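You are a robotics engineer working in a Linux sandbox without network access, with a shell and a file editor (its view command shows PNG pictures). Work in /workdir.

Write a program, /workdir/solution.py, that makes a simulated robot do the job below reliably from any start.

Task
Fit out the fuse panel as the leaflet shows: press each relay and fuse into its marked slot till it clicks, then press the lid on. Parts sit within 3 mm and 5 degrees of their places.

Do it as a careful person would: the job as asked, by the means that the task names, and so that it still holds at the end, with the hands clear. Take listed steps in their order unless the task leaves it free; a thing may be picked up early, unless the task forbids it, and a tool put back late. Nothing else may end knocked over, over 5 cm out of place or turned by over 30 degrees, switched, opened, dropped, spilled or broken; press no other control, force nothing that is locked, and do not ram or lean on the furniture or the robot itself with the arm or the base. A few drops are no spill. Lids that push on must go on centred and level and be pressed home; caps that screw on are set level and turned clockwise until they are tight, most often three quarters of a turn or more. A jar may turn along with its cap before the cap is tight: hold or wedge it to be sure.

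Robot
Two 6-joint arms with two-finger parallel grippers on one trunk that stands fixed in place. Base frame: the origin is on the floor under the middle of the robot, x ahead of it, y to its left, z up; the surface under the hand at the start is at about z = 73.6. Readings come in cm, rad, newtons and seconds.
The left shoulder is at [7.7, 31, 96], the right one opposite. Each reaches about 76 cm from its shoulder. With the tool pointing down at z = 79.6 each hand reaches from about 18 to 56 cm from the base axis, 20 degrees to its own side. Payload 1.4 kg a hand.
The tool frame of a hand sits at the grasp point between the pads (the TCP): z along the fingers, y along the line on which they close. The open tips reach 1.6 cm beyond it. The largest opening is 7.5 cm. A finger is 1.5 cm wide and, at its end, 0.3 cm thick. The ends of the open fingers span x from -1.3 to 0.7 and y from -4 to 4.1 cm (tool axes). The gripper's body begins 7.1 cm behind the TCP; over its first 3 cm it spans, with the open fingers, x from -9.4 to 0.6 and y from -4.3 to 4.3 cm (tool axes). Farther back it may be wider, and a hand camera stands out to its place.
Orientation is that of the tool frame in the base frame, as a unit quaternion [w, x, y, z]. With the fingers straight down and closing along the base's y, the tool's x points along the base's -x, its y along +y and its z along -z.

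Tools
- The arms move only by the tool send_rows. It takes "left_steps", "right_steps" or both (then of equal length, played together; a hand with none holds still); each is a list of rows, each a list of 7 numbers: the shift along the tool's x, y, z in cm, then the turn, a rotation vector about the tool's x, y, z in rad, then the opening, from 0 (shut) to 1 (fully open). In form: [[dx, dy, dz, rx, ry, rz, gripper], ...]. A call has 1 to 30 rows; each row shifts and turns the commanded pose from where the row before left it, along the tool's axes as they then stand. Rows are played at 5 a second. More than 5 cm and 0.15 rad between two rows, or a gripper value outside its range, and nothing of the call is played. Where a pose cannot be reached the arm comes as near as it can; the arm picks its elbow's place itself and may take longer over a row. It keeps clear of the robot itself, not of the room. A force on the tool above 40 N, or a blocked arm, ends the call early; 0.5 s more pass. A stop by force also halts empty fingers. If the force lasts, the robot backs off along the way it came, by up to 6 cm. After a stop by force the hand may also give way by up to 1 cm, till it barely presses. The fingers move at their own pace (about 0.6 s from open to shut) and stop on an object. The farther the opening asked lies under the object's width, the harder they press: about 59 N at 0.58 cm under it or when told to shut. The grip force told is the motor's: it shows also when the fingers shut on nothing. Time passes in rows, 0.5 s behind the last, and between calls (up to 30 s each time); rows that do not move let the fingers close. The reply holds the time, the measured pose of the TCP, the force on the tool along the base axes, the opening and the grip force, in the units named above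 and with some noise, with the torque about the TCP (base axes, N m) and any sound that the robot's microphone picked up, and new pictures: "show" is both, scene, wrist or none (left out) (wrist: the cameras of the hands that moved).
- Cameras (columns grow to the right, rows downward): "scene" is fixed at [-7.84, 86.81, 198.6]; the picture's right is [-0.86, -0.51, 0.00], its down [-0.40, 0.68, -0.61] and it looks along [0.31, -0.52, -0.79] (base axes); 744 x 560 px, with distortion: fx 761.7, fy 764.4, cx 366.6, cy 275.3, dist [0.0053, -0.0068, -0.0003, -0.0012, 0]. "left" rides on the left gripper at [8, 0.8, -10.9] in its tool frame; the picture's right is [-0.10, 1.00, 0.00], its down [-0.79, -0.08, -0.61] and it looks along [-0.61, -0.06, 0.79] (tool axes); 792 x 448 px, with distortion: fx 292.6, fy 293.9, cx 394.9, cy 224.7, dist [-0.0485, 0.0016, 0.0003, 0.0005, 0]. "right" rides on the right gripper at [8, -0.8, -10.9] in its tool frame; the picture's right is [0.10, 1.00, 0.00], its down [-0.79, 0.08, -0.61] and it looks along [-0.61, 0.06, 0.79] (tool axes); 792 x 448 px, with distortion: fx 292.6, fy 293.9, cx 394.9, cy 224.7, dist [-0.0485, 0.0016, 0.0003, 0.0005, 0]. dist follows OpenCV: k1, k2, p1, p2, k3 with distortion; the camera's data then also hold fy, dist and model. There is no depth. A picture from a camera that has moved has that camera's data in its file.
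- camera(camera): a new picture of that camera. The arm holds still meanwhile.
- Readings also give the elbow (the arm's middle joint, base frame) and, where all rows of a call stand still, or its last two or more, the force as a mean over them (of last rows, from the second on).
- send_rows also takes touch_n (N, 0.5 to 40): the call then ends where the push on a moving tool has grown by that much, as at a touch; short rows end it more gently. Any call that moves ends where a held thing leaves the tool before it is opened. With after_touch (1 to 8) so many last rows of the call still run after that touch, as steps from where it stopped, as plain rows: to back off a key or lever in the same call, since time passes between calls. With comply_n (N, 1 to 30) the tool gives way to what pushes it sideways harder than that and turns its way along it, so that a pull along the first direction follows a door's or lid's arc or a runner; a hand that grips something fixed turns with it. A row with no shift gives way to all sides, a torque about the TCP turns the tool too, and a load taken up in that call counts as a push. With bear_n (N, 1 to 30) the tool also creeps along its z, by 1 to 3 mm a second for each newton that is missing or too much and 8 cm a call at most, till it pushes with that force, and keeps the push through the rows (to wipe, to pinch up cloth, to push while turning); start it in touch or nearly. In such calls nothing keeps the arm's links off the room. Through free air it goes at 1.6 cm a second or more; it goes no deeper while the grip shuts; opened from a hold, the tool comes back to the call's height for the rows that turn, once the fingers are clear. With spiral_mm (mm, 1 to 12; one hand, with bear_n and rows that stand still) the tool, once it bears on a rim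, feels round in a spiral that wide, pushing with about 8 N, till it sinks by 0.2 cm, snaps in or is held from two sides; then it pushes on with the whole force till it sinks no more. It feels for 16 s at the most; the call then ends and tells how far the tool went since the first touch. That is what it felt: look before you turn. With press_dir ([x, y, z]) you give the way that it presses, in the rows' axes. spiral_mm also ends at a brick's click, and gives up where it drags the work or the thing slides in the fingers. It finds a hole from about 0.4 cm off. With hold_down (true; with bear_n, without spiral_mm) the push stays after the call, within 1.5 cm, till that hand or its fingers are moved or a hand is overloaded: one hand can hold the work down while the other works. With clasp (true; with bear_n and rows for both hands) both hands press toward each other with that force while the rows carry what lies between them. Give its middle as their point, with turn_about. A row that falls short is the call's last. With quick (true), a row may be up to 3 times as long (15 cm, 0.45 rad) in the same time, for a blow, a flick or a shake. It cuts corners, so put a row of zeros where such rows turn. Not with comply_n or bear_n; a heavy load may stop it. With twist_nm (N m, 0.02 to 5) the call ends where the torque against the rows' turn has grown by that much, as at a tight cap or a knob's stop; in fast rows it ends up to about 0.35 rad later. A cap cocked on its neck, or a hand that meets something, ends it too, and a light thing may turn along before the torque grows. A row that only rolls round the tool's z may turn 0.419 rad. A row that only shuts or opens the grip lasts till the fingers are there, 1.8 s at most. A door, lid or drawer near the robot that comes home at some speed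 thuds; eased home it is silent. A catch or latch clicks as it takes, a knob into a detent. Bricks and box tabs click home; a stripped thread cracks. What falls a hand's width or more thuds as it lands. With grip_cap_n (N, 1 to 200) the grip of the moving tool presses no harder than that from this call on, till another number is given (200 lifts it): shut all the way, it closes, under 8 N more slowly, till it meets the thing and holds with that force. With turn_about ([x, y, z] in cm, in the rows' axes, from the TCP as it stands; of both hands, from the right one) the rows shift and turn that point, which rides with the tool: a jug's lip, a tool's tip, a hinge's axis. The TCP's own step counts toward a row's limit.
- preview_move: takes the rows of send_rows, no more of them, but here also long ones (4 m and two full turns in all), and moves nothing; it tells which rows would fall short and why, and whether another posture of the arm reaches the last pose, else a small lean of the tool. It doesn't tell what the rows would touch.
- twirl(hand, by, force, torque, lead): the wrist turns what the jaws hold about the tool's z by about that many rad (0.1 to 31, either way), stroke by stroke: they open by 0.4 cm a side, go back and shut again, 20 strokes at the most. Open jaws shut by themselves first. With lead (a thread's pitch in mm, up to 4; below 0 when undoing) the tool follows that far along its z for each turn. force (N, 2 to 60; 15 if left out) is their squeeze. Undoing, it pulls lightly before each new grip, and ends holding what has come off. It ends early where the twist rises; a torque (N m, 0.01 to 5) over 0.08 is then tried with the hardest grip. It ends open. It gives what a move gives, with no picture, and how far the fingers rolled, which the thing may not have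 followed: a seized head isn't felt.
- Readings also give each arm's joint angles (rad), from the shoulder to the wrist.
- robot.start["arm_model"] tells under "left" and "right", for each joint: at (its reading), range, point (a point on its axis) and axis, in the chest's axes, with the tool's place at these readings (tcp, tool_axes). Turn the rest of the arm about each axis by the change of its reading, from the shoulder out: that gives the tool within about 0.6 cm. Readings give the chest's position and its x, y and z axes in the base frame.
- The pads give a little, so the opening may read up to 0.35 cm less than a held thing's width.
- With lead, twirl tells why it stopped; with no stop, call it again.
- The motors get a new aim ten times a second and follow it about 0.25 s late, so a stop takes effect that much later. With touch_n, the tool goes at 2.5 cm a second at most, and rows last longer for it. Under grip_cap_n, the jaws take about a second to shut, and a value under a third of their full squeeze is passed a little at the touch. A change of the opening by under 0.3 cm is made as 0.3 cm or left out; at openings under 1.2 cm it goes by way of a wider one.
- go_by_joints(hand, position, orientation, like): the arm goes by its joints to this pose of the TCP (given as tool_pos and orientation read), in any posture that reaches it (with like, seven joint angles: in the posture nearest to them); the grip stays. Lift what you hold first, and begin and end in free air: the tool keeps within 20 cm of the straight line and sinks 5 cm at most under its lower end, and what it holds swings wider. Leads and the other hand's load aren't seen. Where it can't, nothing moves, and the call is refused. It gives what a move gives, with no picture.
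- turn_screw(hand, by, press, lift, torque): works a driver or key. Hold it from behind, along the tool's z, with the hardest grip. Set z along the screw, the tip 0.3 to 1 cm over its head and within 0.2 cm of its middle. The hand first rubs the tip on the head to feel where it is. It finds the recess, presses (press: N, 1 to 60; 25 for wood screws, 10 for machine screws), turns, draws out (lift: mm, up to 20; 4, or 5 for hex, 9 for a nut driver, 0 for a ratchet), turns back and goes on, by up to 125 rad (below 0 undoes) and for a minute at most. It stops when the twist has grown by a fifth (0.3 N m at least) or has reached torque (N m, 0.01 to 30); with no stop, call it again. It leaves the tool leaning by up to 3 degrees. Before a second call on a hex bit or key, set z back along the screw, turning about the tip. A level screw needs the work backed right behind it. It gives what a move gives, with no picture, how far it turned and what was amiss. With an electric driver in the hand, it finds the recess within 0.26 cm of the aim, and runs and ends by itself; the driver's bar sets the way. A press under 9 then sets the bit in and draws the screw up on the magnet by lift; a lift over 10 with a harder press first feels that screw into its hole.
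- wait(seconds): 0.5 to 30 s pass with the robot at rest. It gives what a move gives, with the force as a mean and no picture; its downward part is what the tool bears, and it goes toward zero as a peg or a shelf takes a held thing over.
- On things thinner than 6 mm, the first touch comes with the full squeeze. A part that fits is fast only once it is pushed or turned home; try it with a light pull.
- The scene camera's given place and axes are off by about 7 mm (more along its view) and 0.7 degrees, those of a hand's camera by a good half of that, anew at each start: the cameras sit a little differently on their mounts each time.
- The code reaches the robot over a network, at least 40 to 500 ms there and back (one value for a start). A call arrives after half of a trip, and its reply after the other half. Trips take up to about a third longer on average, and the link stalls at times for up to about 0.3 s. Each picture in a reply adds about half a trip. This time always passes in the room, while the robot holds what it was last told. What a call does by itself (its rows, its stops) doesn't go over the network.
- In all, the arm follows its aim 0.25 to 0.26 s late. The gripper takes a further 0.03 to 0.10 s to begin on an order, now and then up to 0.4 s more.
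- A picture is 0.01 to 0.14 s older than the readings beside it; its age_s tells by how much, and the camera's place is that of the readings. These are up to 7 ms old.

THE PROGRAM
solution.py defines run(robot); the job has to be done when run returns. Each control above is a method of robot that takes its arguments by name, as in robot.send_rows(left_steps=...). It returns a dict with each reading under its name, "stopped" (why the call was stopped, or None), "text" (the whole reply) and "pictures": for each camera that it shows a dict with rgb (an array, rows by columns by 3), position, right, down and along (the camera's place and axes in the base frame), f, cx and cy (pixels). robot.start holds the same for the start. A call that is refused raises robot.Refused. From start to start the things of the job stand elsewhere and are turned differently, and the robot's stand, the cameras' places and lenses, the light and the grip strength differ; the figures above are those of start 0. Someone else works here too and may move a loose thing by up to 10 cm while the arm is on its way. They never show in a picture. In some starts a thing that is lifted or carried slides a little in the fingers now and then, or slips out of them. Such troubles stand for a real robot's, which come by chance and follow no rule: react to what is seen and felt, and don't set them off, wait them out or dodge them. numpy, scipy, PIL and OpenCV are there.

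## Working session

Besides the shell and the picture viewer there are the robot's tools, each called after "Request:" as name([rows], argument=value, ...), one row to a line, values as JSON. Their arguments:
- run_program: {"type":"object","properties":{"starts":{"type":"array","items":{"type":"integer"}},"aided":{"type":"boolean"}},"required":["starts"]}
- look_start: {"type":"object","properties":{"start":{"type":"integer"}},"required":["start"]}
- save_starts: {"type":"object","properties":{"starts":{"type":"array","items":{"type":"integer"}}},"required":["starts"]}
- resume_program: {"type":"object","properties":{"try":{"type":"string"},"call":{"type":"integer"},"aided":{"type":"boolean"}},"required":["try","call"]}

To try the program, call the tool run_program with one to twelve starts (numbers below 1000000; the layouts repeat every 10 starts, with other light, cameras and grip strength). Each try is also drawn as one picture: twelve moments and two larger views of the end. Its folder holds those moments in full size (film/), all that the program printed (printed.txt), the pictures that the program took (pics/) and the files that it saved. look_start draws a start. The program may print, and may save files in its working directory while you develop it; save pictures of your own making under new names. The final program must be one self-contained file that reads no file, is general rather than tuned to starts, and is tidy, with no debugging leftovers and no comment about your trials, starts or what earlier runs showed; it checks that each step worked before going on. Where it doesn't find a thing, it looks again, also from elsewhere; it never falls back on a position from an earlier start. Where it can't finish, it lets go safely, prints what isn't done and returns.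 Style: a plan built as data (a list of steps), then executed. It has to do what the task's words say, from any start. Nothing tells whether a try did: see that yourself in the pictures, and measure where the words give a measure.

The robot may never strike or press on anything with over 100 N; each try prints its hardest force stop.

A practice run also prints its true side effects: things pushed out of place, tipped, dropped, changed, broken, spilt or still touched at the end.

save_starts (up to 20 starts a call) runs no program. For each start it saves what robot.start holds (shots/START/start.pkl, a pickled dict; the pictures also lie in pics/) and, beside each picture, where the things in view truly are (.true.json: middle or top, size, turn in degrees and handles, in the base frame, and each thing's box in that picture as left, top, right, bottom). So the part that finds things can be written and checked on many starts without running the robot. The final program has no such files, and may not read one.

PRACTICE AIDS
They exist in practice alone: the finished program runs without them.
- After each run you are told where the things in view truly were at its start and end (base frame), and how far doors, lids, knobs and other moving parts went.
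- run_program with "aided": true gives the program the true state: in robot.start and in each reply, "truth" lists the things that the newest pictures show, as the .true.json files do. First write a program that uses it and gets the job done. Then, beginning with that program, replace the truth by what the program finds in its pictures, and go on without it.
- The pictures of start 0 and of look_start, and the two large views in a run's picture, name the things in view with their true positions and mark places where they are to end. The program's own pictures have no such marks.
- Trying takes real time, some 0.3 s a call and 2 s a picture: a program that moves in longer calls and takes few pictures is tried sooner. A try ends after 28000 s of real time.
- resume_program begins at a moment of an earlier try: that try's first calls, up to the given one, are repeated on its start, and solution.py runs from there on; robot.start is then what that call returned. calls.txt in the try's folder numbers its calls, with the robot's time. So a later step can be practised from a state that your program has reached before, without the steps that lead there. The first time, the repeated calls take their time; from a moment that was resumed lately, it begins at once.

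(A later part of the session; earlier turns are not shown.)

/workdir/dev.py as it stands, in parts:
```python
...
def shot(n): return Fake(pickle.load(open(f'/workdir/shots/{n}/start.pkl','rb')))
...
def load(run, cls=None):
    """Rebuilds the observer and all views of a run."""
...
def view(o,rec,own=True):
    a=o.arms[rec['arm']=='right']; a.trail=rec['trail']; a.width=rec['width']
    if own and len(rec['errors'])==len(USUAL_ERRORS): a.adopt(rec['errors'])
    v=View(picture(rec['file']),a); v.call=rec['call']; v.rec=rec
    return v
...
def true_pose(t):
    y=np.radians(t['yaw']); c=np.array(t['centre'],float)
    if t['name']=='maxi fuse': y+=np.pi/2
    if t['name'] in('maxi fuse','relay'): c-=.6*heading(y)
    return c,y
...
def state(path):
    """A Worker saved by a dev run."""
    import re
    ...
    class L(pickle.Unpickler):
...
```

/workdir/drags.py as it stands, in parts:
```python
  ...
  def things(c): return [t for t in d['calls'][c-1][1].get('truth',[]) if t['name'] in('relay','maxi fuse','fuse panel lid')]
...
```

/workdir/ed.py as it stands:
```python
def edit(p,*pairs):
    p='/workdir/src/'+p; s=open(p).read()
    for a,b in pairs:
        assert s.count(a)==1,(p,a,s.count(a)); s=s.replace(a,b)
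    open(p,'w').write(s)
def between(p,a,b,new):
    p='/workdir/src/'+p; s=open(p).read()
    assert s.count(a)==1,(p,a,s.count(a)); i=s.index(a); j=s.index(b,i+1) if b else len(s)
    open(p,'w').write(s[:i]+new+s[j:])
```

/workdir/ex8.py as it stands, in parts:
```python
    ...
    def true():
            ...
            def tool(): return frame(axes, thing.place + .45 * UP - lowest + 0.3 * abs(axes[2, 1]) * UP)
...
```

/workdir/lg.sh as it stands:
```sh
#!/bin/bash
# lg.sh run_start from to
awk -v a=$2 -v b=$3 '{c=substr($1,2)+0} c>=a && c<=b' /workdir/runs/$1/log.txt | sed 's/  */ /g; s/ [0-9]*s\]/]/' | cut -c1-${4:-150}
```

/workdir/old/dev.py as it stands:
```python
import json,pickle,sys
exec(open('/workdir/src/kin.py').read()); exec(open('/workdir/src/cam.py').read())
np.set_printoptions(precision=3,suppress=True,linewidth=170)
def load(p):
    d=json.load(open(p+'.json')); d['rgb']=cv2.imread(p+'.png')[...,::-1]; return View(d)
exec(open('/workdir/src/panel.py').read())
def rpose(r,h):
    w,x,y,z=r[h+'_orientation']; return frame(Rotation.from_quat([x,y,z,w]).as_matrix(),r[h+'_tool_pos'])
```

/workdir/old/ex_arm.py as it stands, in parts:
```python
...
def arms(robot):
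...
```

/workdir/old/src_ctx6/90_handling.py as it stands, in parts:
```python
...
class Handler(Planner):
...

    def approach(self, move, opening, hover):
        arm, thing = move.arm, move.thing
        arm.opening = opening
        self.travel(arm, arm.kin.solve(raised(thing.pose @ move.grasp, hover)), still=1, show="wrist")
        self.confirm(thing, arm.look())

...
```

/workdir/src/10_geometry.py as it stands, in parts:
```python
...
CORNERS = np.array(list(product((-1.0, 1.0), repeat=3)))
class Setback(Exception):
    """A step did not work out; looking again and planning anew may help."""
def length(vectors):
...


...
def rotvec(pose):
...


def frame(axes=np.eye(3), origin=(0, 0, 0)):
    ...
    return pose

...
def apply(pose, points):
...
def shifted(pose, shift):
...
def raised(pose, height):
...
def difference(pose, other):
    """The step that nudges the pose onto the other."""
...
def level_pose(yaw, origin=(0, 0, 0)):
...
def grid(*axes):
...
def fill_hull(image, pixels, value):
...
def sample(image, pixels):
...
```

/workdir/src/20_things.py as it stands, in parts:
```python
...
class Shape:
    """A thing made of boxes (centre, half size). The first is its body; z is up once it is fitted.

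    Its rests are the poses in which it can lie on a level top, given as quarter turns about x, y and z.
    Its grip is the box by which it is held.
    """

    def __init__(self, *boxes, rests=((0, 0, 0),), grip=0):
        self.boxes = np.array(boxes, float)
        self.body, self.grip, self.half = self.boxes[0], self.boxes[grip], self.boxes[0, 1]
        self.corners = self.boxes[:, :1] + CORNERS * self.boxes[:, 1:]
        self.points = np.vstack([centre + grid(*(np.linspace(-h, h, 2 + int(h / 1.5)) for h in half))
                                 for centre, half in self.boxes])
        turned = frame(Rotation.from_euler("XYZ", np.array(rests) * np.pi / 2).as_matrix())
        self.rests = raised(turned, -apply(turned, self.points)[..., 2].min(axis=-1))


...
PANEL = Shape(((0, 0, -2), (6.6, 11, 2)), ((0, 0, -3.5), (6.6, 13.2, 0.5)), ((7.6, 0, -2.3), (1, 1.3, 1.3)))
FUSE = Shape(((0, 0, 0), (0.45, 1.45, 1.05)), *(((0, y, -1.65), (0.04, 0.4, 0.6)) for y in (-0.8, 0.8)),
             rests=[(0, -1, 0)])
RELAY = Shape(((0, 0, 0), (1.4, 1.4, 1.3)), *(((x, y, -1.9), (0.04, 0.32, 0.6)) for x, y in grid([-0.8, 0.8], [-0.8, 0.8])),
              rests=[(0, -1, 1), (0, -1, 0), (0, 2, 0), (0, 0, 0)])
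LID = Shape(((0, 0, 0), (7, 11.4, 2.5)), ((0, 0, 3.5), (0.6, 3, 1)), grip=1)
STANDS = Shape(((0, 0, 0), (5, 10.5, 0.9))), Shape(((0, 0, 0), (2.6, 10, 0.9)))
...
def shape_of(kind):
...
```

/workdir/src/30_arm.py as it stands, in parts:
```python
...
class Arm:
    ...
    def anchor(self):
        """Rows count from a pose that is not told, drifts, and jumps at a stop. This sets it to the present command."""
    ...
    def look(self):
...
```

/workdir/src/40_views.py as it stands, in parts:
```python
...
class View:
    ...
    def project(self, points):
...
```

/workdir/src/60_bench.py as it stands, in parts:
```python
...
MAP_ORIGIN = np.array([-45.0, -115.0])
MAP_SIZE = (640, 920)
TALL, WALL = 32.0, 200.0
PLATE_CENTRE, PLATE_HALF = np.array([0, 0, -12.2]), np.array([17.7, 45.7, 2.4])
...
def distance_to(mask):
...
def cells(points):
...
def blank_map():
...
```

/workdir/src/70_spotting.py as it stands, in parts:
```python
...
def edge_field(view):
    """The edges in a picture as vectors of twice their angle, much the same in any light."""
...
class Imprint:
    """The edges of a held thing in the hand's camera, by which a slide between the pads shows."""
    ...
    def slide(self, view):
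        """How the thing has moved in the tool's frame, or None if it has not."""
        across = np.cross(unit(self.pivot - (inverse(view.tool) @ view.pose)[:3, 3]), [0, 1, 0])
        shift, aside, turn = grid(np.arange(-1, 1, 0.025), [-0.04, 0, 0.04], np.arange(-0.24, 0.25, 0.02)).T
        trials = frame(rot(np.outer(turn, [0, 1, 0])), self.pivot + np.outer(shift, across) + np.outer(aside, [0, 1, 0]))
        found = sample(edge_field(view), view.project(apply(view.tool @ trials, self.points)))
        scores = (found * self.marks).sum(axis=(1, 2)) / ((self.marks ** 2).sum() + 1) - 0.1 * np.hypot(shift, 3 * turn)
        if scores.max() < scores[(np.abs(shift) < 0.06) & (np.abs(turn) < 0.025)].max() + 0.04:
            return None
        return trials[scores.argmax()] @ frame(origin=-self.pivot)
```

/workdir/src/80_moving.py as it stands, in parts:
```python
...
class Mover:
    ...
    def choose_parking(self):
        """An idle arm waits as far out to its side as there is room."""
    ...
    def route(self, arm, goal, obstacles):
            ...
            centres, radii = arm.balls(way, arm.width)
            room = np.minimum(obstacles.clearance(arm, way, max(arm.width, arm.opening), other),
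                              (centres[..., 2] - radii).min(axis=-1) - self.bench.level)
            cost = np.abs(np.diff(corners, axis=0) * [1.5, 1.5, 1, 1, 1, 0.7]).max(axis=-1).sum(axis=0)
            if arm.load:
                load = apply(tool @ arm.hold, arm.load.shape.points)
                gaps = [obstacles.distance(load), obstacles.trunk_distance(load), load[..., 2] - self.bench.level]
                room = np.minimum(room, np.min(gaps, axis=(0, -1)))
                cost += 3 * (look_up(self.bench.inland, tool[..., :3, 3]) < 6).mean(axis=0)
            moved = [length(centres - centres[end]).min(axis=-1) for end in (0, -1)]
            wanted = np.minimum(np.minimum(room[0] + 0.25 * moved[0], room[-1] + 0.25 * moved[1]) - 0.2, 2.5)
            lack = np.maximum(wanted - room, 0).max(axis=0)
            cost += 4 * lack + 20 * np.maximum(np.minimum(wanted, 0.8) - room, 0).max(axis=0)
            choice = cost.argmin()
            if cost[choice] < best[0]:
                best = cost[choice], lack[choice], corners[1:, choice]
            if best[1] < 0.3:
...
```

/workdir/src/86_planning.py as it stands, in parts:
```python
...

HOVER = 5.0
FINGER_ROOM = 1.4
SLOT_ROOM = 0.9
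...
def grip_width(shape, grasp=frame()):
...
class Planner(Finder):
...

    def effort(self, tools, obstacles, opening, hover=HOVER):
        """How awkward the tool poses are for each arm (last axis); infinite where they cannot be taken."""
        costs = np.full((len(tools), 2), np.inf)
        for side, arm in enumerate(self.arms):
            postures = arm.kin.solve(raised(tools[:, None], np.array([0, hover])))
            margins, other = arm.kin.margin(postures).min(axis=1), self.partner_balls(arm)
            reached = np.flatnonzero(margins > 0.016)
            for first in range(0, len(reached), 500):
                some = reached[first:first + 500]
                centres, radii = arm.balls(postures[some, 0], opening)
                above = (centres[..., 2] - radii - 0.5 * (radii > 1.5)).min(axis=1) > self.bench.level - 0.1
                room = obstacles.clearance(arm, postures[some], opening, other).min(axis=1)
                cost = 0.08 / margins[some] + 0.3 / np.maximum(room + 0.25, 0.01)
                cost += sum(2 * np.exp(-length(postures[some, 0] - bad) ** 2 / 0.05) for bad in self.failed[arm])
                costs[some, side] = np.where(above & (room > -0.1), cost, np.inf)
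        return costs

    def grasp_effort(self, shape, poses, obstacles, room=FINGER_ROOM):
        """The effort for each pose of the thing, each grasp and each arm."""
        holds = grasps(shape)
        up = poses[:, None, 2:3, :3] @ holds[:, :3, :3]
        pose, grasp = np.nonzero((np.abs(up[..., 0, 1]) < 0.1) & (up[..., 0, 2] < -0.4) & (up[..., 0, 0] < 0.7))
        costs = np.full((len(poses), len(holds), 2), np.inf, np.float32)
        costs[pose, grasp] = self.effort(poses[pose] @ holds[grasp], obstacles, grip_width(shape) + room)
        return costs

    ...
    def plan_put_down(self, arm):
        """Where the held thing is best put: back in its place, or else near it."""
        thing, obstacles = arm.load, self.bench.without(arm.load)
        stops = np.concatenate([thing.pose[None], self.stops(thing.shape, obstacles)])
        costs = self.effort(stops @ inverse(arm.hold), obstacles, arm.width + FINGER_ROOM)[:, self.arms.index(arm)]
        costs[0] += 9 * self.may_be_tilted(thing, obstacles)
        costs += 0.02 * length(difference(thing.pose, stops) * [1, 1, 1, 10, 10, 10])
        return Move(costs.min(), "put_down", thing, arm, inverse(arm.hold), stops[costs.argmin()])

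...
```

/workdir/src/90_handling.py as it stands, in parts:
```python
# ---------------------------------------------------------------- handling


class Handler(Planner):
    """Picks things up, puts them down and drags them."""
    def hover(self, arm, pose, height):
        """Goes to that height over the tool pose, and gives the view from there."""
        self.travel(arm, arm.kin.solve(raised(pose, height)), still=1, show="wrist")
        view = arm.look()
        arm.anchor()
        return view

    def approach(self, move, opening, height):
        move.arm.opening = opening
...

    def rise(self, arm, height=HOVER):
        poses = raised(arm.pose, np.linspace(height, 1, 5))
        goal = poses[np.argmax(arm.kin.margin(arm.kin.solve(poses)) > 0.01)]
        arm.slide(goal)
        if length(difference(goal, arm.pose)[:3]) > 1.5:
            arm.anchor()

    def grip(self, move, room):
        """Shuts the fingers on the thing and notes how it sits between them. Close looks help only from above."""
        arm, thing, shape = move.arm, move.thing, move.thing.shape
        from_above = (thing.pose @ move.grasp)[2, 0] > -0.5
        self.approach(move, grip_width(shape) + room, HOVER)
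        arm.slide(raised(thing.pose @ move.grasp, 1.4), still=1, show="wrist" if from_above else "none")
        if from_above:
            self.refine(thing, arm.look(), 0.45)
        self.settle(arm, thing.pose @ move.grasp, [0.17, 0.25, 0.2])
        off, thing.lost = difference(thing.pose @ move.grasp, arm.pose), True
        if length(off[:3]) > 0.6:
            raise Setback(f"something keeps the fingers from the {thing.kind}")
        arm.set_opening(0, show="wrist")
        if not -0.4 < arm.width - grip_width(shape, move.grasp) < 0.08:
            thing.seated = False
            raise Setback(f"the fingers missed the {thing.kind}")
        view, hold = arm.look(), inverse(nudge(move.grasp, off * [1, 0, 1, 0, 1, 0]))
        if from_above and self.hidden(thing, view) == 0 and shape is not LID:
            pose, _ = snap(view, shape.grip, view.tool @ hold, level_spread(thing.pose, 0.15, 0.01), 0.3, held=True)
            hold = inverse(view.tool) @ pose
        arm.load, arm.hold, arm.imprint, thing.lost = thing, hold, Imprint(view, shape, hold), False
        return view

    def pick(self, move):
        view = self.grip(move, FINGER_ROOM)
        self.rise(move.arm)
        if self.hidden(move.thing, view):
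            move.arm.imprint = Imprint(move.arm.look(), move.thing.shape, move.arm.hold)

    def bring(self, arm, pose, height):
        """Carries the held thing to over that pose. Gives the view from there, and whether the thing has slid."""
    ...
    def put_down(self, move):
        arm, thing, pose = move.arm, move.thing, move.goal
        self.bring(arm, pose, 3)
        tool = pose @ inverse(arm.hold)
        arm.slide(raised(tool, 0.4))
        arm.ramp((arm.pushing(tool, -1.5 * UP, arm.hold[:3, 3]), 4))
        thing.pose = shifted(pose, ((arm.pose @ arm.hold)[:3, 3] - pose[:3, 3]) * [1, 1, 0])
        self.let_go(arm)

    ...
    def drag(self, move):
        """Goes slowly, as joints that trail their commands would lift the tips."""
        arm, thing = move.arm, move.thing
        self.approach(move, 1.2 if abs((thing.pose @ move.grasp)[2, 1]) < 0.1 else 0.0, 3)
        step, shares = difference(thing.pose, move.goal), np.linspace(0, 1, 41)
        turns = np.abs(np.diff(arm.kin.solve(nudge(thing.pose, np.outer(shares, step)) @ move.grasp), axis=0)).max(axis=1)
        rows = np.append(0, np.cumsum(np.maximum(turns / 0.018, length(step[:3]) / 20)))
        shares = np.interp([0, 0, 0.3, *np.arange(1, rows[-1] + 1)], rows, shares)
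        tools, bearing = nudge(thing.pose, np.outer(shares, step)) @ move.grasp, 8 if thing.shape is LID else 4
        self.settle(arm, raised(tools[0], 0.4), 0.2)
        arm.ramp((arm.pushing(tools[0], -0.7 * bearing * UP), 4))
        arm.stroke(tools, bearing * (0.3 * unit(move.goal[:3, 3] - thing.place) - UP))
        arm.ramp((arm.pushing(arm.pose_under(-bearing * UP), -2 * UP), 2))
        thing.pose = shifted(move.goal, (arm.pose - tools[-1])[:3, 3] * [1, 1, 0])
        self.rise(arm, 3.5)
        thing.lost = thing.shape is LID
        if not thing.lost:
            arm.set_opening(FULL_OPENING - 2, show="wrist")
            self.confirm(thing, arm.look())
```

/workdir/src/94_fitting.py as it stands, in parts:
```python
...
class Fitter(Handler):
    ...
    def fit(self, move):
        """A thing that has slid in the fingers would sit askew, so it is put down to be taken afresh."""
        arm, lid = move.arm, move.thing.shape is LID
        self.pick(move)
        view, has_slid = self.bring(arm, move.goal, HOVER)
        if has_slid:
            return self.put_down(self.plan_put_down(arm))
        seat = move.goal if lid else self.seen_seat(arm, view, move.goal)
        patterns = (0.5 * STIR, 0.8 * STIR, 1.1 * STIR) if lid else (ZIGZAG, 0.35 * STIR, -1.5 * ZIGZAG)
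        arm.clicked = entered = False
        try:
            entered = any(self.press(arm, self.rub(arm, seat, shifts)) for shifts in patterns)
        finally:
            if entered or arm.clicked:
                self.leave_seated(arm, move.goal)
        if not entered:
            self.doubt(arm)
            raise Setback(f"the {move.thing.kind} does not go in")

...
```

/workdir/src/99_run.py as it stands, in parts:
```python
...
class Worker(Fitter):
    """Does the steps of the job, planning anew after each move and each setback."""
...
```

```bash
cd /workdir && python3 drags.py 021 | cut -c1-150; cat t8.py | head -30
```

```text
14 42 60 A le r58 z[-0.5 0. -0.9] plan 14 rel58 at [-0.5 -0. 0.3] tip [14.1 0.2 -0.1] moved [13.5 -0.1 0. ] -26 t90
14 51 FAN lef r59 z[-0.6 -0. -0.8] plan 10 rel-100 at [-0.9 -0.1 1.3] tip [10.5 0.5 -0. ] moved [9. 0.3 0. ] 162 t90
14 557 lid rig r73 z[-0.3 -0.6 -0.7] plan 10 rel-14 at [ 5.6 -8. 2.1] tip [10.1 -0.1 -0.3] moved [ 7.4 -2.2 0. ] 14 t0
15 44 40 A le r62 z[-0.6 -0. -0.8] plan 4 rel-4 at [-1.3 0.4 0.7] tip [ 5.2 -0.6 -0.5] moved [5.1 0.3 0. ] 18 t90
15 54 30 A le r63 z[-0.6 0. -0.8] plan 10 rel79 at [-0.8 -0. 0.6] tip [10.7 -0.3 -0.3] moved [9.6 0.1 0. ] 51 t90
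15 63 PUMP ri r68 z[-0.3 -0.7 -0.7] plan 14 rel-82 at [-0.9 -0.3 1.3] tip [14.1 0.1 -0. ] moved [14. 0.3 0. ] -14 t90
15 74 PUMP ri r68 z[-0.3 -0.6 -0.7] plan 14 rel-78 at [-0.8 -0.2 1.3] tip [15.1 -0.9 -1.5] moved [6.7 0.5 0. ] -180 t90 [ 2.8 -11.9 2.1] -151 t0
15 88 PUMP ri r66 z[-0.2 0.6 -0.8] plan 10 rel-70 at [-1.2 -0.3 1.3] tip [10.2 0.3 -0.1] moved [9.9 0.5 0. ] 1 t90
15 97 PUMP ri r64 z[-0.2 0.6 -0.8] plan 10 rel-19 at [-0.9 -0. 1.3] tip [ 9.9 0.2 -0. ] moved [9.6 0.1 0. ] 0 t90
15 107 50 A le r70 z[-0.3 0.7 -0.6] plan 14 rel55 at [-0.6 0. 0.5] tip [14.1 -0.1 -0. ] moved [12.8 -0.1 0. ] 1 t90
16 41 20 A le r44 z[-0.4 0. -0.9] plan 14 rel42 at [-0.3 0.4 0.2] tip [15.1 0.8 -0.8] moved [1.9 0.6 0. ] -9 t90
16 56 30 A ri r65 z[-0.2 0.5 -0.8] plan 10 rel-46 at [-0.7 -0.5 0.1] tip [10.1 0.2 -0.1] moved [ 8.9 -0.1 0. ] -20 t90
16 88 40 A le r65 z[-0.3 -0.7 -0.7] plan 7 rel34 at [-0.4 0.3 0.4] tip [ 7. -0.3 -0.1] moved [ 6.2 -0.1 0. ] 0 t90
16 97 60 A le r68 z[-0.3 -0.7 -0.7] plan 14 rel47 at [-1. -0.4 0.6] tip [14.3 0.5 -0.3] moved [13.4 0.1 0. ] 1 t90
16 558 20 A le r42 z[-0.2 -0. -1. ] plan 7 rel14 at [-0.3 -0.1 0.3] tip [7.3 0. 0. ] moved [ 7. -0.1 0. ] 0 t90
16 606 lid rig r59 z[-0.2 0.4 -0.9] plan 10 rel9 at [9.4 3.6 2. ] tip [ 9.6 0.2 -0.1] moved [8.3 0.7 0. ] -4 t0
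16 713 lid rig r51 z[-0.4 0.1 -0.9] plan 14 rel-51 at [ 7.5 -7.4 2. ] tip [15.8 -1.8 -1.8] moved [3.9 0.7 0. ] 0 t0
18 51 30 A le r49 z[-0.5 0. -0.9] plan 14 rel-26 at [-1.2 -0.5 0.4] tip [14.6 0.5 -0.1] moved [13.3 -0.3 -0.4] -3 t90
18 76 60 A le r66 z[-0.3 0.7 -0.7] plan 10 rel5 at [-0.6 -0.3 0.5] tip [ 9.9 0.4 -0.1] moved [9.1 0.4 0. ] -1 t90
18 91 50 A le r68 z[-0.3 -0.7 -0.7] plan 14 rel14 at [-0.5 -0. 0.3] tip [13.8 0. 0. ] moved [13.5 0.2 0. ] 0 t90
18 102 50 A le r55 z[-0.6 -0. -0.8] plan 1 rel-118 at [-0.7 -0.1 0.3] tip [ 1.8 -0.3 -0. ] moved [1.3 0. 0. ] 24 t90
19 45 40 A le r57 z[-0.6 0. -0.8] plan 7 rel42 at [-0.1 0.1 0.1] tip [ 6.8 -0.2 0. ] moved [ 6.5 -0.3 0. ] -2 t90
19 67 FAN lef r66 z[-0.3 -0.7 -0.7] plan 10 rel58 at [-0.9 0.4 1.2] tip [ 9.9 -0.3 -0.1] moved [ 9.6 -0.4 0. ] -5 t90
19 520 lid rig r74 z[-0.2 0.6 -0.8] plan 14 rel-36 at [ 7.6 -5.6 2.1] tip [14.1 -0.1 -0.1] moved [12.2 -2.1 0. ] 10 t0
3 44 MAIN ri r17 z[-0.1 -0. -1. ] plan 14 rel-138 at [-1. -0.5 1.3] tip [14.5 -0. -0.1] moved [14.3 -0.6 0. ] 131 t90
3 55 30 A le r44 z[-0.4 -0. -0.9] plan 7 rel14 at [-0.1 -0.1 0.2] tip [ 7.1 0.1 -0. ] moved [6.9 0.4 0. ] 0 t90
3 64 60 A le r53 z[-0.6 -0. -0.8] plan 10 rel43 at [-0.4 0.4 0.2] tip [ 9.9 -0.3 -0. ] moved [9.1 0.2 0. ] -9 t90
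3 73 30 A le r61 z[-0.6 0. -0.8] plan 10 rel-64 at [-0.7 -0.4 0.2] tip [10.4 -0.2 -0.1] moved [9.3 0.2 0. ] 24 t90
3 97 20 A le r66 z[-0.2 -0.6 -0.8] plan 14 rel48 at [-0.5 0.4 0.2] tip [13.8 -0.3 -0. ] moved [13.3 0.2 0. ] -4 t90
45 44 20 A le r60 z[-0.6 0. -0.8] plan 14 rel72 at [-0.7 0.3 0.1] tip [13.9 -0.2 0. ] moved [12.9 -0.1 0. ] 0 t90
45 75 30 A ri r63 z[-0.6 -0. -0.8] plan 14 rel-73 at [-0.3 -0.2 0.2] tip [14.3 0.5 0. ] moved [13.4 0.9 0. ] -47 t90
45 107 40 A le r70 z[-0.3 0.7 -0.6] plan 14 rel61 at [-0.1 0.3 0.3] tip [13.9 -0.3 -0.1] moved [13. -0.4 0. ] -2 t90
45 123 40 A le r65 z[-0.2 -0.6 -0.8] plan 5 rel-4 at [-0.5 0.3 0.2] tip [ 4.4 -0.1 -0. ] moved [ 4.1 -0. 0. ] 0 t90
45 131 40 A le r61 z[-0.6 0. -0.8] plan 10 rel86 at [-0.3 0.3 0.2] tip [10. -0.5 0. ] moved [ 9.6 -0.4 0. ] 26 t90
45 141 50 A le r70 z[-0.3 -0.7 -0.6] plan 14 rel60 at [-0.7 0.3 0.2] tip [14. -0.3 -0. ] moved [13. -0.2 0. ] 1 t90
6 37 20 A le r51 z[-0.6 -0. -0.8] plan 4 rel-38 at [-0.1 -0.1 0.2] tip [ 4.5 0.3 -0.1] moved [4.1 0.1 0. ] -1 t90
6 46 40 A ri r63 z[-0.6 -0. -0.8] plan 10 rel-44 at [-0.8 -0.3 0.2] tip [10.1 -0.4 -0. ] moved [ 9.1 -0.3 0. ] 44 t90
6 81 60 A le r70 z[-0.3 -0.7 -0.6] plan 14 rel22 at [-0.8 -0. 0.4] tip [14.2 0.2 -0.2] moved [13.2 -0.1 0. ] -2 t90
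9 60 FAN lef r64 z[-0.2 -0.6 -0.8] plan 14 rel67 at [-1.3 0.3 1.3] tip [13.9 -0.3 -0. ] moved [13.3 -0.6 0. ] -20 t90
9 535 lid rig r70 z[-0.6 0. -0.8] plan 14 rel-40 at [ 7.7 -5.7 2.1] tip [14.1 -0. -0.1] moved [12.5 -1.1 0. ] 5 t0
"""fit errors by pick type -> /tmp/F.pkl"""
from dev import *
import re
S=[PANEL,FUSE,RELAY,LID,*STANDS]; F=[]
vec=lambda l:[np.array(x.replace(',',' ').split(),float) for x in re.findall(r'\[([-\d., ]+)\]',l)]
for f in sorted(glob.glob(f'runs/{sys.argv[1]}_start*/log.txt')):
    run=f.split('/')[1]; o=load(run); L=open(f).read().split('\n'); M={m[0]:m for m in o.d['moves']}
    for n,l in enumerate(L):
        if re.search('MOVE fit (?!lid)',l):
            c0=int(l[1:].split()[0]); a,b=vec(l)[-2:]; lean,lean2=map(int,l.split('lean')[1].split()[:2])
            rest=L[n+1:]; end=next((i for i,x in enumerate(rest) if 'MOVE' in x or 'STEP' in x),None); mine=rest[:end]
            step=rest[:next((i for i,x in enumerate(rest) if 'STEP' in x),None)]
            k=[i for i,x in enumerate(mine) if ' seat ' in x]; fin=[x for x in step if 'bear 0.5' in x]
            if not k or not fin or 'None' in fin[-1]: continue
            st=[x for x in mine[k[0]:] if 'settled' in x][0]; c=int(st[1:].split()[0]); off=vec(st)[0][:3]
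            home=vec(fin[-1])[-1]; t=min(o.d['calls'][c-1][1]['truth'],key=lambda t:length(t['centre']-home))
            recs=[r for r in o.d['views'] if c0<r['call']<c]; arm=view(o,recs[-1]).arm; arm.joints=M[c][3]; T=arm.pose
            u=unit(np.cross(T[:3,1],UP)); R=np.array([u,np.cross(UP,u),UP])
            e=R@(t['centre']-home-1.6*UP-T[:3,:3]@off)
            kk,i,p,_=min(recs[0]['things'],key=lambda t:length(t[2][:3,3]-a))
            F.append(dict(run=run,c0=c0,i=i,lean=lean,lean2=lean2,e=e,toR=R@T[:3,:3],p=p,hold=recs[-1]['hold'],rubs=sum(' rub ' in x for x in mine)))
pickle.dump(F,open('/tmp/F.pkl','wb'))
for key in sorted({(f['i'],f['lean'],f['lean2']) for f in F}):
    G=[f for f in F if (f['i'],f['lean'],f['lean2'])==key]; E=np.array([f['e'] for f in G])
    print(key,len(G),E.mean(0),E.std(0),[(f['run'][9:],f['c0'],*f['e'].round(1)[:2].tolist()) for f in G if f['rubs']>1])
```

```bash
cd /workdir && python3 t8.py 021 > /tmp/t8.txt; cat > /tmp/a.py <<'EOF'
from dev import *
F=pickle.load(open('/tmp/F.pkl','rb'))
for i in (1,2):
  for lo,hi in ((-60,-20),(-20,20),(20,45),(45,55),(55,59),(59,70)):
    G=[f for f in F if f['i']==i and lo<=f['lean2']<hi]
    if G: E=np.array([f['e'] for f in G]); print(i,lo,hi,len(G),E.mean(0),E.std(0),[(f['run'][9:],f['c0'],f['lean2'],*f['e'].round(1).tolist()) for f in G if f['rubs']>1])
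EOF
python3 - < /tmp/a.py; for x in "15 270 323" "15 324 375" "16 255 290"; do set -- $x; echo "== $1"; ./lg.sh 021_start$1 $2 $3 130 | grep -v "bear 4 \|bear 0.5\|STEP\|settled\|snap "; done
```

```text
1 45 55 85 [ 0.04  0.03 -0.04] [0.08 0.08 0.06] []
1 55 59 3 [ 0.06  0.05 -0.03] [0.04 0.08 0.03] []
1 59 70 12 [ 0.02 -0.   -0.04] [0.16 0.04 0.05] [('18', 536, 61, -0.1, -0.0, -0.0)]
2 -60 -20 5 [-0.08 -0.03 -0.32] [0.05 0.07 0.03] []
2 20 45 16 [ 0.02  0.07 -0.07] [0.11 0.11 0.08] [('45', 277, 42, -0.1, 0.2, -0.0)]
2 45 55 29 [ 0.08  0.   -0.13] [0.09 0.05 0.08] [('15', 299, 53, 0.1, -0.1, -0.0), ('15', 334, 53, 0.1, 0.0, 0.0), ('9', 117, 53, 0.2, -0.0, -0.1)]
2 55 59 1 [ 0.15 -0.04 -0.02] [0. 0. 0.] []
2 59 70 2 [ 0.14 -0.07  0.06] [0.03 0.05 0.07] [('16', 268, 61, 0.2, -0.1, 0.1)]
== 15
[270] MOVE carry PUMP right 5.9 lean 34 34 X [ 60.79 -36.47 75.89] [ 34. -26. 75.89] rest 0
[279] picked 2.73 [-0. -0.04 0.03 0.08 -0. -0. ]
[285] MOVE carry PUMP right 3.5 lean -42 48 X [ 33.71 -26.1 75.89] [ 36. -14. 76.99] rest 0
[293] picked 2.7 [-0.06 0.24 0.03 0.3 0.23 -0.01]
[299] MOVE fit PUMP left 1.3 lean 53 53 [ 35.93 -14.13 76.99] [60.41 1.12 79.79] rest 3
[306] picked 2.7 [ 0.03 0. -0. 0. -0.12 0. ]
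[308] seat [ 0. -0.02 -0.01 -0. 0.18 -0.06]
[311] rub [-0.1 0.18] ([59.6, 2.2, 80.4], -1.0, 1)
[312] bear 8.0 1.39 [-0.17 -0.01 0.95 0.23 0.07 -0.02] [3.6, -3.4, 9.8] ([59.6, 2.2, 80.4], -1.0, 0)
[316] rub [-0.02 0.09] ([59.7, 2.2, 80.4], -1.0, 0)
[317] bear 8.0 1.33 [-0.23 0.04 0.89 0.35 0.56 -0.28] [-1.6, 1.1, 10.5] ([59.7, 2.2, 80.4], -1.0, 0)
[321] rub [-0.09 0.09] ([59.6, 2.2, 80.4], -1.0, 0)
[322] bear 8.0 1.35 [-0.17 0.09 0.91 0.27 0.17 -0.21] [1.8, -2.6, 10.2] ([59.6, 2.2, 80.4], -1.0, 0)
[323] SETBACK the PUMP does not go in
== 15
[324] MOVE put_down PUMP left 0.1 lean 53 53 [ 35.81 -14.12 76.99] [ 35.81 -14.12 76.99] rest 3
[326] SLID [ 0.06 -0.04 0.04] [-1.15]
[334] spot PUMP [0.59 1.08 0.01] [ 35.56 -14.18 75.89] 0
[334] spot PUMP [0.59 1.09 0.01] [ 35.57 -14.18 75.89] 1
[334] spot PUMP [0.58 1.22 0. ] [ 35.74 -13.73 75.79] 2
[334] spot PUMP [0.69 1.64 0.03] [ 35.7 -14.03 76.99] 3
[334] MOVE fit PUMP right 1.5 lean 53 53 [ 35.7 -14.03 76.99] [60.41 1.12 79.79] rest 3
[340] picked 2.7 [ 0.03 0. 0.12 0. -0.07 0. ]
[342] seat [ 0.01 -0.04 0.01 0.08 0.15 0.02]
[345] rub [-0.18 -0.24] ([59.5, 2.1, 80.4], -1.0, 1)
[346] bear 8.0 1.13 [-0.21 0.01 0.7 -0.48 0.68 0.23] [-6.2, -6.2, 9.8] ([59.5, 2.1, 80.4], -1.0, 0)
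[349] rub [-0.13 -0.01] ([59.6, 2.2, 80.4], -1.0, 0)
[350] bear 8.0 1.11 [-0.11 -0.04 0.68 -0.61 0.33 0.38] [3.1, 3.5, 11.3] ([59.6, 2.2, 80.4], -1.0, 0)
[354] rub [-0.06 0.04] ([59.6, 2.3, 80.4], -1.0, 0)
[355] bear 8.0 1.12 [-0.21 -0.01 0.68 -0.52 0.67 0.38] [-9.2, -6.6, 10.1] ([59.6, 2.3, 80.4], -1.0, 0)
[356] SETBACK the PUMP does not go in
[357] MOVE put_down PUMP right 0.2 lean 53 53 X [ 35.64 -14.02 76.99] [ 36. -14. 76.99] rest 3
[363] MOVE fit PUMP left 2.2 lean 42 42 [ 35.68 -14.2 76.99] [60.41 1.12 79.79] rest 3
[372] picked 2.7 [-0.03 0. 0.16 0. 0.18 -0. ]
[374] seat [-0. -0.01 -0. -0.15 -0.16 0.14]
== 16
[255] MOVE carry PUMP right 3.4 lean 12 12 X [ 41.97 -35.82 76.01] [ 32. -38. 76.01] rest 0
[262] picked 2.7 [ 0.02 -0.01 -0. -0.31 -0.1 0.02]
[268] MOVE fit PUMP right 1.4 lean -29 61 X [ 31.8 -37.96 76.01] [56.74 0.52 79.91] rest 0
[274] picked 2.72 [-0.01 0.02 -0.01 -0.22 -0.06 -0. ]
[276] seat [ 0.02 0.02 -0.01 -0.02 0.03 0.1 ]
[278] rub [ 0.3 -0.37] ([57.9, -0.1, 80.5], -98.0, 2)
[279] bear 8.0 1.16 [-0.05 -0.04 0.78 -2.42 0.43 -1.5 ] [4.2, 1.7, 10.4] ([57.9, -0.1, 80.3], -98.0, 2)
[283] rub [ 0.34 -0.39] ([57.9, 0.0, 80.5], -98.0, 2)
[284] bear 8.0 1.17 [ 0.09 -0.08 0.79 -2.3 0.04 -1.44] [6.4, 2.7, 11.2] ([58.0, -0.1, 80.3], -98.0, 2)
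[288] rub [ 0.39 -0.16] ([58.1, 0.0, 80.6], -98.0, 2)
[289] bear 8.0 1.13 [-0.05 -0.12 0.75 -2.26 0.23 -1.31] [2.2, 1.4, 13.1] ([58.1, -0.1, 80.3], -98.0, 2)
[290] SETBACK the PUMP does not go in
```

```bash
cd /workdir && cat > /tmp/e.py <<'EOF'
from ed import *
edit('20_things.py',('''    Its grip is the box by which it is held.
''','''    Its grip is the box by which it is held; it is lifted and lowered straight by its hover height.
'''),('grip=0):\n        self.boxes = np.array(boxes, float)','grip=0, hover=5.0):\n        self.boxes, self.hover = np.array(boxes, float), hover'),
('(0.6, 3, 1)), grip=1)','(0.8, 3, 1)), grip=1, hover=9.0)'))
edit('86_planning.py',('HOVER = 5.0\n',''),('opening, hover=HOVER):','opening, hover):'),
('obstacles, grip_width(shape) + room)','obstacles, grip_width(shape) + room, shape.hover)'),
('obstacles, arm.width + FINGER_ROOM)[:, self.arms.index(arm)]','obstacles, arm.width + FINGER_ROOM, 3)[:, self.arms.index(arm)]'),
('''+ 0.3 / np.maximum(room + 0.25, 0.01)
''','''+ 0.3 / np.maximum(room + 0.25, 0.01) + 6 * np.maximum(tools[some, 2, 2] + 0.6, 0)
'''))
edit('90_handling.py',('height=HOVER):','height=5.0):'),('grip_width(shape) + room, HOVER)','grip_width(shape) + room, shape.hover)'),
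('        self.rise(move.arm)\n','        self.rise(move.arm, move.thing.shape.hover)\n'),
('''        view = arm.look()
        arm.anchor()
''','''        view = arm.look()
        arm.anchor()
        if length(difference(raised(pose, height), arm.pose)[:3]) > 2.5:
            raise Setback(f"something holds the {arm.name} arm back")
'''),
('self.bring(arm, pose, 3)','self.bring(arm, pose, thing.shape.hover - 2)'),
('''        thing.pose = shifted(move.goal, (arm.pose - tools[-1])[:3, 3] * [1, 1, 0])
''','''        thing.pose = shifted(move.goal, (arm.pose - tools[-1] - DRAG_SLIP * (move.goal - thing.pose))[:3, 3] * [1, 1, 0])
'''),
('''# ---------------------------------------------------------------- handling
''','''# ---------------------------------------------------------------- handling

DRAG_SLIP = 0.055
'''))
edit('94_fitting.py',('self.bring(arm, move.goal, HOVER)','self.bring(arm, move.goal, move.thing.shape.hover)'))
edit('80_moving.py',('''                cost += 3 * (look_up''','''                cost += 8 * (not arm.load.small) * (1 - (tool @ arm.hold)[..., 2, 2].min(axis=0))
                cost += 3 * (look_up'''))
EOF
python3 - < /tmp/e.py; grep -n HOVER src/*.py; cat > /tmp/a.py <<'EOF'
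from dev import *
S=[PANEL,FUSE,RELAY,LID,*STANDS]
for run in ('021_start19','021_start9','021_start45','021_start7','021_start18'):
    o=load(run); R=o.d['views']; out=[]
    for i,r in enumerate(R):
        if 'imprint' in r and 'imprint' not in R[i-1]:
            im=Imprint(view(o,R[i-1]),shape_of(r['load']),r['hold']); v=view(o,r)
            f=sample(edge_field(v),v.project(apply(v.tool@frame(origin=im.pivot),im.points)))
            out.append((round(float((f*im.marks).sum()/((im.marks**2).sum()+1)),2),r['call'],r['load']))
    print(run,len(out),np.median([x[0] for x in out]),sorted(out)[:5])
EOF
python3 - < /tmp/a.py
```

```text
021_start19 29 0.65 [(0.04, 540, 'lid'), (0.28, 232, 'PUMP'), (0.32, 199, 'PUMP'), (0.35, 119, 'FAN'), (0.42, 168, 'MAIN')]
021_start9 33 0.58 [(0.07, 243, 'PUMP'), (0.09, 112, 'FAN'), (0.09, 228, 'PUMP'), (0.11, 590, 'lid'), (0.17, 55, 'PUMP')]
021_start45 34 0.655 [(0.46, 389, '40 A'), (0.48, 536, '30 A'), (0.5, 337, 'PUMP'), (0.54, 272, 'PUMP'), (0.55, 70, 'PUMP')]
021_start7 30 0.6799999999999999 [(0.34, 208, 'PUMP'), (0.45, 61, 'FAN'), (0.45, 162, 'PUMP'), (0.45, 472, '50 A'), (0.46, 439, '30 A')]
021_start18 29 0.66 [(0.43, 459, '30 A'), (0.44, 213, 'PUMP'), (0.51, 429, '20 A'), (0.52, 301, '40 A'), (0.54, 282, '60 A')]
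```

```bash
cd /workdir && cat > /tmp/e.py <<'EOF'
from ed import *
edit('70_spotting.py',('''        if scores.max() < scores[(np.abs(shift) < 0.06) & (np.abs(turn) < 0.025)].max() + 0.04:
''','''        if scores[(np.abs(shift) < 0.06) & (np.abs(turn) < 0.025)].max() > max(scores.max() - 0.04, 0.18):
'''))
EOF
python3 - < /tmp/e.py
```

```text
(no output)
```

Request:
save_starts(starts=[60,61,62,63,64,65,66,67,68,69,70,71,72,73,74,75,76,77,78,79])

```text
shots/60: start.pkl, pics/000_scene.true.json, pics/000_right.true.json, pics/000_left.true.json
shots/61: start.pkl, pics/000_scene.true.json, pics/000_right.true.json, pics/000_left.true.json
shots/62: start.pkl, pics/000_scene.true.json, pics/000_right.true.json, pics/000_left.true.json
shots/63: start.pkl, pics/000_scene.true.json, pics/000_right.true.json, pics/000_left.true.json
shots/64: start.pkl, pics/000_scene.true.json, pics/000_right.true.json, pics/000_left.true.json
shots/65: start.pkl, pics/000_scene.true.json, pics/000_right.true.json, pics/000_left.true.json
shots/66: start.pkl, pics/000_scene.true.json, pics/000_right.true.json, pics/000_left.true.json
shots/67: start.pkl, pics/000_scene.true.json, pics/000_right.true.json, pics/000_left.true.json
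shots/68: start.pkl, pics/000_scene.true.json, pics/000_right.true.json, pics/000_left.true.json
shots/69: start.pkl, pics/000_scene.true.json, pics/000_right.true.json, pics/000_left.true.json
shots/70: start.pkl, pics/000_scene.true.json, pics/000_right.true.json, pics/000_left.true.json
shots/71: start.pkl, pics/000_scene.true.json, pics/000_right.true.json, pics/000_left.true.json
shots/72: start.pkl, pics/000_scene.true.json, pics/000_right.true.json, pics/000_left.true.json
shots/73: start.pkl, pics/000_scene.true.json, pics/000_right.true.json, pics/000_left.true.json
shots/74: start.pkl, pics/000_scene.true.json, pics/000_right.true.json, pics/000_left.true.json
shots/75: start.pkl, pics/000_scene.true.json, pics/000_right.true.json, pics/000_left.true.json
shots/76: start.pkl, pics/000_scene.true.json, pics/000_right.true.json, pics/000_left.true.json
shots/77: start.pkl, pics/000_scene.true.json, pics/000_right.true.json, pics/000_left.true.json
shots/78: start.pkl, pics/000_scene.true.json, pics/000_right.true.json, pics/000_left.true.json
shots/79: start.pkl, pics/000_scene.true.json, pics/000_right.true.json, pics/000_left.true.json
```

Request:
save_starts(starts=[80,81,82,83,84,85,86,87,88,89,90,91,92,93,94,95,96,97,98,99])

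```text
shots/80: start.pkl, pics/000_scene.true.json, pics/000_right.true.json, pics/000_left.true.json
shots/81: start.pkl, pics/000_scene.true.json, pics/000_right.true.json, pics/000_left.true.json
shots/82: start.pkl, pics/000_scene.true.json, pics/000_right.true.json, pics/000_left.true.json
shots/83: start.pkl, pics/000_scene.true.json, pics/000_right.true.json, pics/000_left.true.json
shots/84: start.pkl, pics/000_scene.true.json, pics/000_right.true.json, pics/000_left.true.json
shots/85: start.pkl, pics/000_scene.true.json, pics/000_right.true.json, pics/000_left.true.json
shots/86: start.pkl, pics/000_scene.true.json, pics/000_right.true.json, pics/000_left.true.json
shots/87: start.pkl, pics/000_scene.true.json, pics/000_right.true.json, pics/000_left.true.json
shots/88: start.pkl, pics/000_scene.true.json, pics/000_right.true.json, pics/000_left.true.json
shots/89: start.pkl, pics/000_scene.true.json, pics/000_right.true.json, pics/000_left.true.json
shots/90: start.pkl, pics/000_scene.true.json, pics/000_right.true.json, pics/000_left.true.json
shots/91: start.pkl, pics/000_scene.true.json, pics/000_right.true.json, pics/000_left.true.json
shots/92: start.pkl, pics/000_scene.true.json, pics/000_right.true.json, pics/000_left.true.json
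shots/93: start.pkl, pics/000_scene.true.json, pics/000_right.true.json, pics/000_left.true.json
shots/94: start.pkl, pics/000_scene.true.json, pics/000_right.true.json, pics/000_left.true.json
shots/95: start.pkl, pics/000_scene.true.json, pics/000_right.true.json, pics/000_left.true.json
shots/96: start.pkl, pics/000_scene.true.json, pics/000_right.true.json, pics/000_left.true.json
shots/97: start.pkl, pics/000_scene.true.json, pics/000_right.true.json, pics/000_left.true.json
shots/98: start.pkl, pics/000_scene.true.json, pics/000_right.true.json, pics/000_left.true.json
shots/99: start.pkl, pics/000_scene.true.json, pics/000_right.true.json, pics/000_left.true.json
```

```bash
cd /workdir && cat > synth.py <<'EOF'
"""synthetic Worker states for saved shots, by moving a cached state of the same layout"""
from dev import *
REF={0:0,1:11,2:2,3:3,4:14,5:5,6:16,7:7,8:18,9:9}
def parts(n):
    T={}
    for f in glob.glob(f'/workdir/shots/{n}/pics/*.true.json'):
        for t in json.load(open(f))['things']:
            if t['name'] in('relay','maxi fuse','fuse panel lid'): T[(t['name'],*t['centre'])]=t
    P=np.array([true_pose(t)[0] for t in T.values()]); return P[:,0]+1j*P[:,1],min(t['foot_top_z'][0] for t in T.values())
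def placement(n,W):
    p,level=parts(n); Q=np.array([t.place for t in W.bench.things[3:]]); c=Q[:,0]+1j*Q[:,1]; best=(9e9,)
    for i,j in product(range(len(c)),repeat=2):
        for k,l in ((0,-1),(1,-2),(3,-3)):
            if i!=j and abs(abs(c[i]-c[j])-abs(p[k]-p[l]))<.6:
                a=(p[k]-p[l])/(c[i]-c[j]); a/=abs(a); b=p[k]-a*c[i]; e=np.minimum(np.abs((a*c+b)[:,None]-p).min(0),2).mean()
                if e<best[0]: best=e,a,b
    e,a,b=best; assert e<.7,(n,e); return level_pose(np.angle(a),[b.real,b.imag,level-W.bench.level])
def synth(n):
    R=state(f'cache/{REF[n%10]}.pkl'); M=placement(n,R); W=Worker(shot(n)); b=W.bench
    b.things=R.bench.things; W.panel=R.panel; b.level=R.bench.level+M[2,3]
    for t in b.things: t.pose=M@t.pose; t.lost=False
    rect=lambda x,y:fill_hull(blank_map(),cells(apply(W.panel.pose,grid(x,y,[0]))),1)>0
    b.top=rect([-40,48],[-64,64]); A=np.column_stack([M[:2,:2],cells(apply(M,[*MAP_ORIGIN,0]))])
    tall=(cv2.warpAffine((R.bench.fixed==TALL).astype(np.uint8),A,MAP_SIZE)>0)&rect([17,48],[-35,35]); b.bare=b.top&~tall
    room=fill_hull(blank_map(),np.vstack([np.argwhere(b.top)[:,::-1],cells(b.robot_outline)]),1)>0
    b.inland=distance_to((fill_hull(blank_map(),cells(apply(b.chest,CORNERS*PLATE_HALF)),1)>0)|~b.top)
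    b.fixed=np.where(room,tall*TALL,WALL).astype(np.float32); W.choose_parking(); W.views=[]; return W
if __name__=='__main__':
    for L in range(10):
        R=state(f'cache/{REF[L]}.pkl'); C=[]
        for n in range(L,100,10):
            M=placement(n,R); P=M@R.panel.pose; v=np.array([*P[:2,3],np.degrees(rotvec(P)[2])])
            far=sorted(round(min(length(apply(M,t.place)[:2]-[6,y]) for y in(30,-30))) for t in R.bench.things if t.small)[-3:]
            for c in C:
                if length(c[0]-v)<3: c[1].append(n); break
            else: C.append((v,[n],far))
        print(' | '.join(f"{c[1][0]}x{len(c[1])} {c[0].round().astype(int)} {c[2]}" for c in C))
EOF
python3 synth.py
```

```text
0x6 [51  8  6] [57, 59, 63] | 20x3 [ 53 -17   6] [61, 65, 66] | 80x1 [ 54 -47 -39] [72, 74, 80]
1x2 [ 52 -35 -55] [78, 80, 88] | 11x8 [ 52 -11 -10] [65, 67, 71]
2x7 [51  2  2] [60, 64, 66] | 12x3 [66  2  2] [74, 79, 80]
3x7 [ 49 -11 -10] [62, 65, 65] | 43x1 [ 54  -7 -10] [69, 69, 70] | 83x2 [ 51 -27 -10] [63, 64, 72]
4x4 [33 56 60] [60, 61, 68] | 14x4 [50 23 15] [59, 63, 64] | 64x2 [47 17 15] [57, 58, 58]
5x6 [50 -4 -1] [58, 61, 62] | 15x2 [55 11 -1] [61, 68, 68] | 45x2 [ 55 -19  -1] [63, 66, 69]
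6x7 [ 51 -21  -7] [63, 63, 71] | 16x3 [54  9 -7] [65, 66, 69]
7x8 [51  4  9] [52, 55, 59] | 57x2 [67  2  9] [66, 70, 75]
8x1 [67 -2 -2] [78, 81, 82] | 18x8 [52 -6 -2] [65, 66, 68] | 28x1 [67  8 -2] [78, 81, 81]
9x7 [49  8 11] [55, 60, 65] | 19x2 [53 14 11] [59, 62, 66] | 79x1 [ 36 -44 -34] [53, 56, 59]
```

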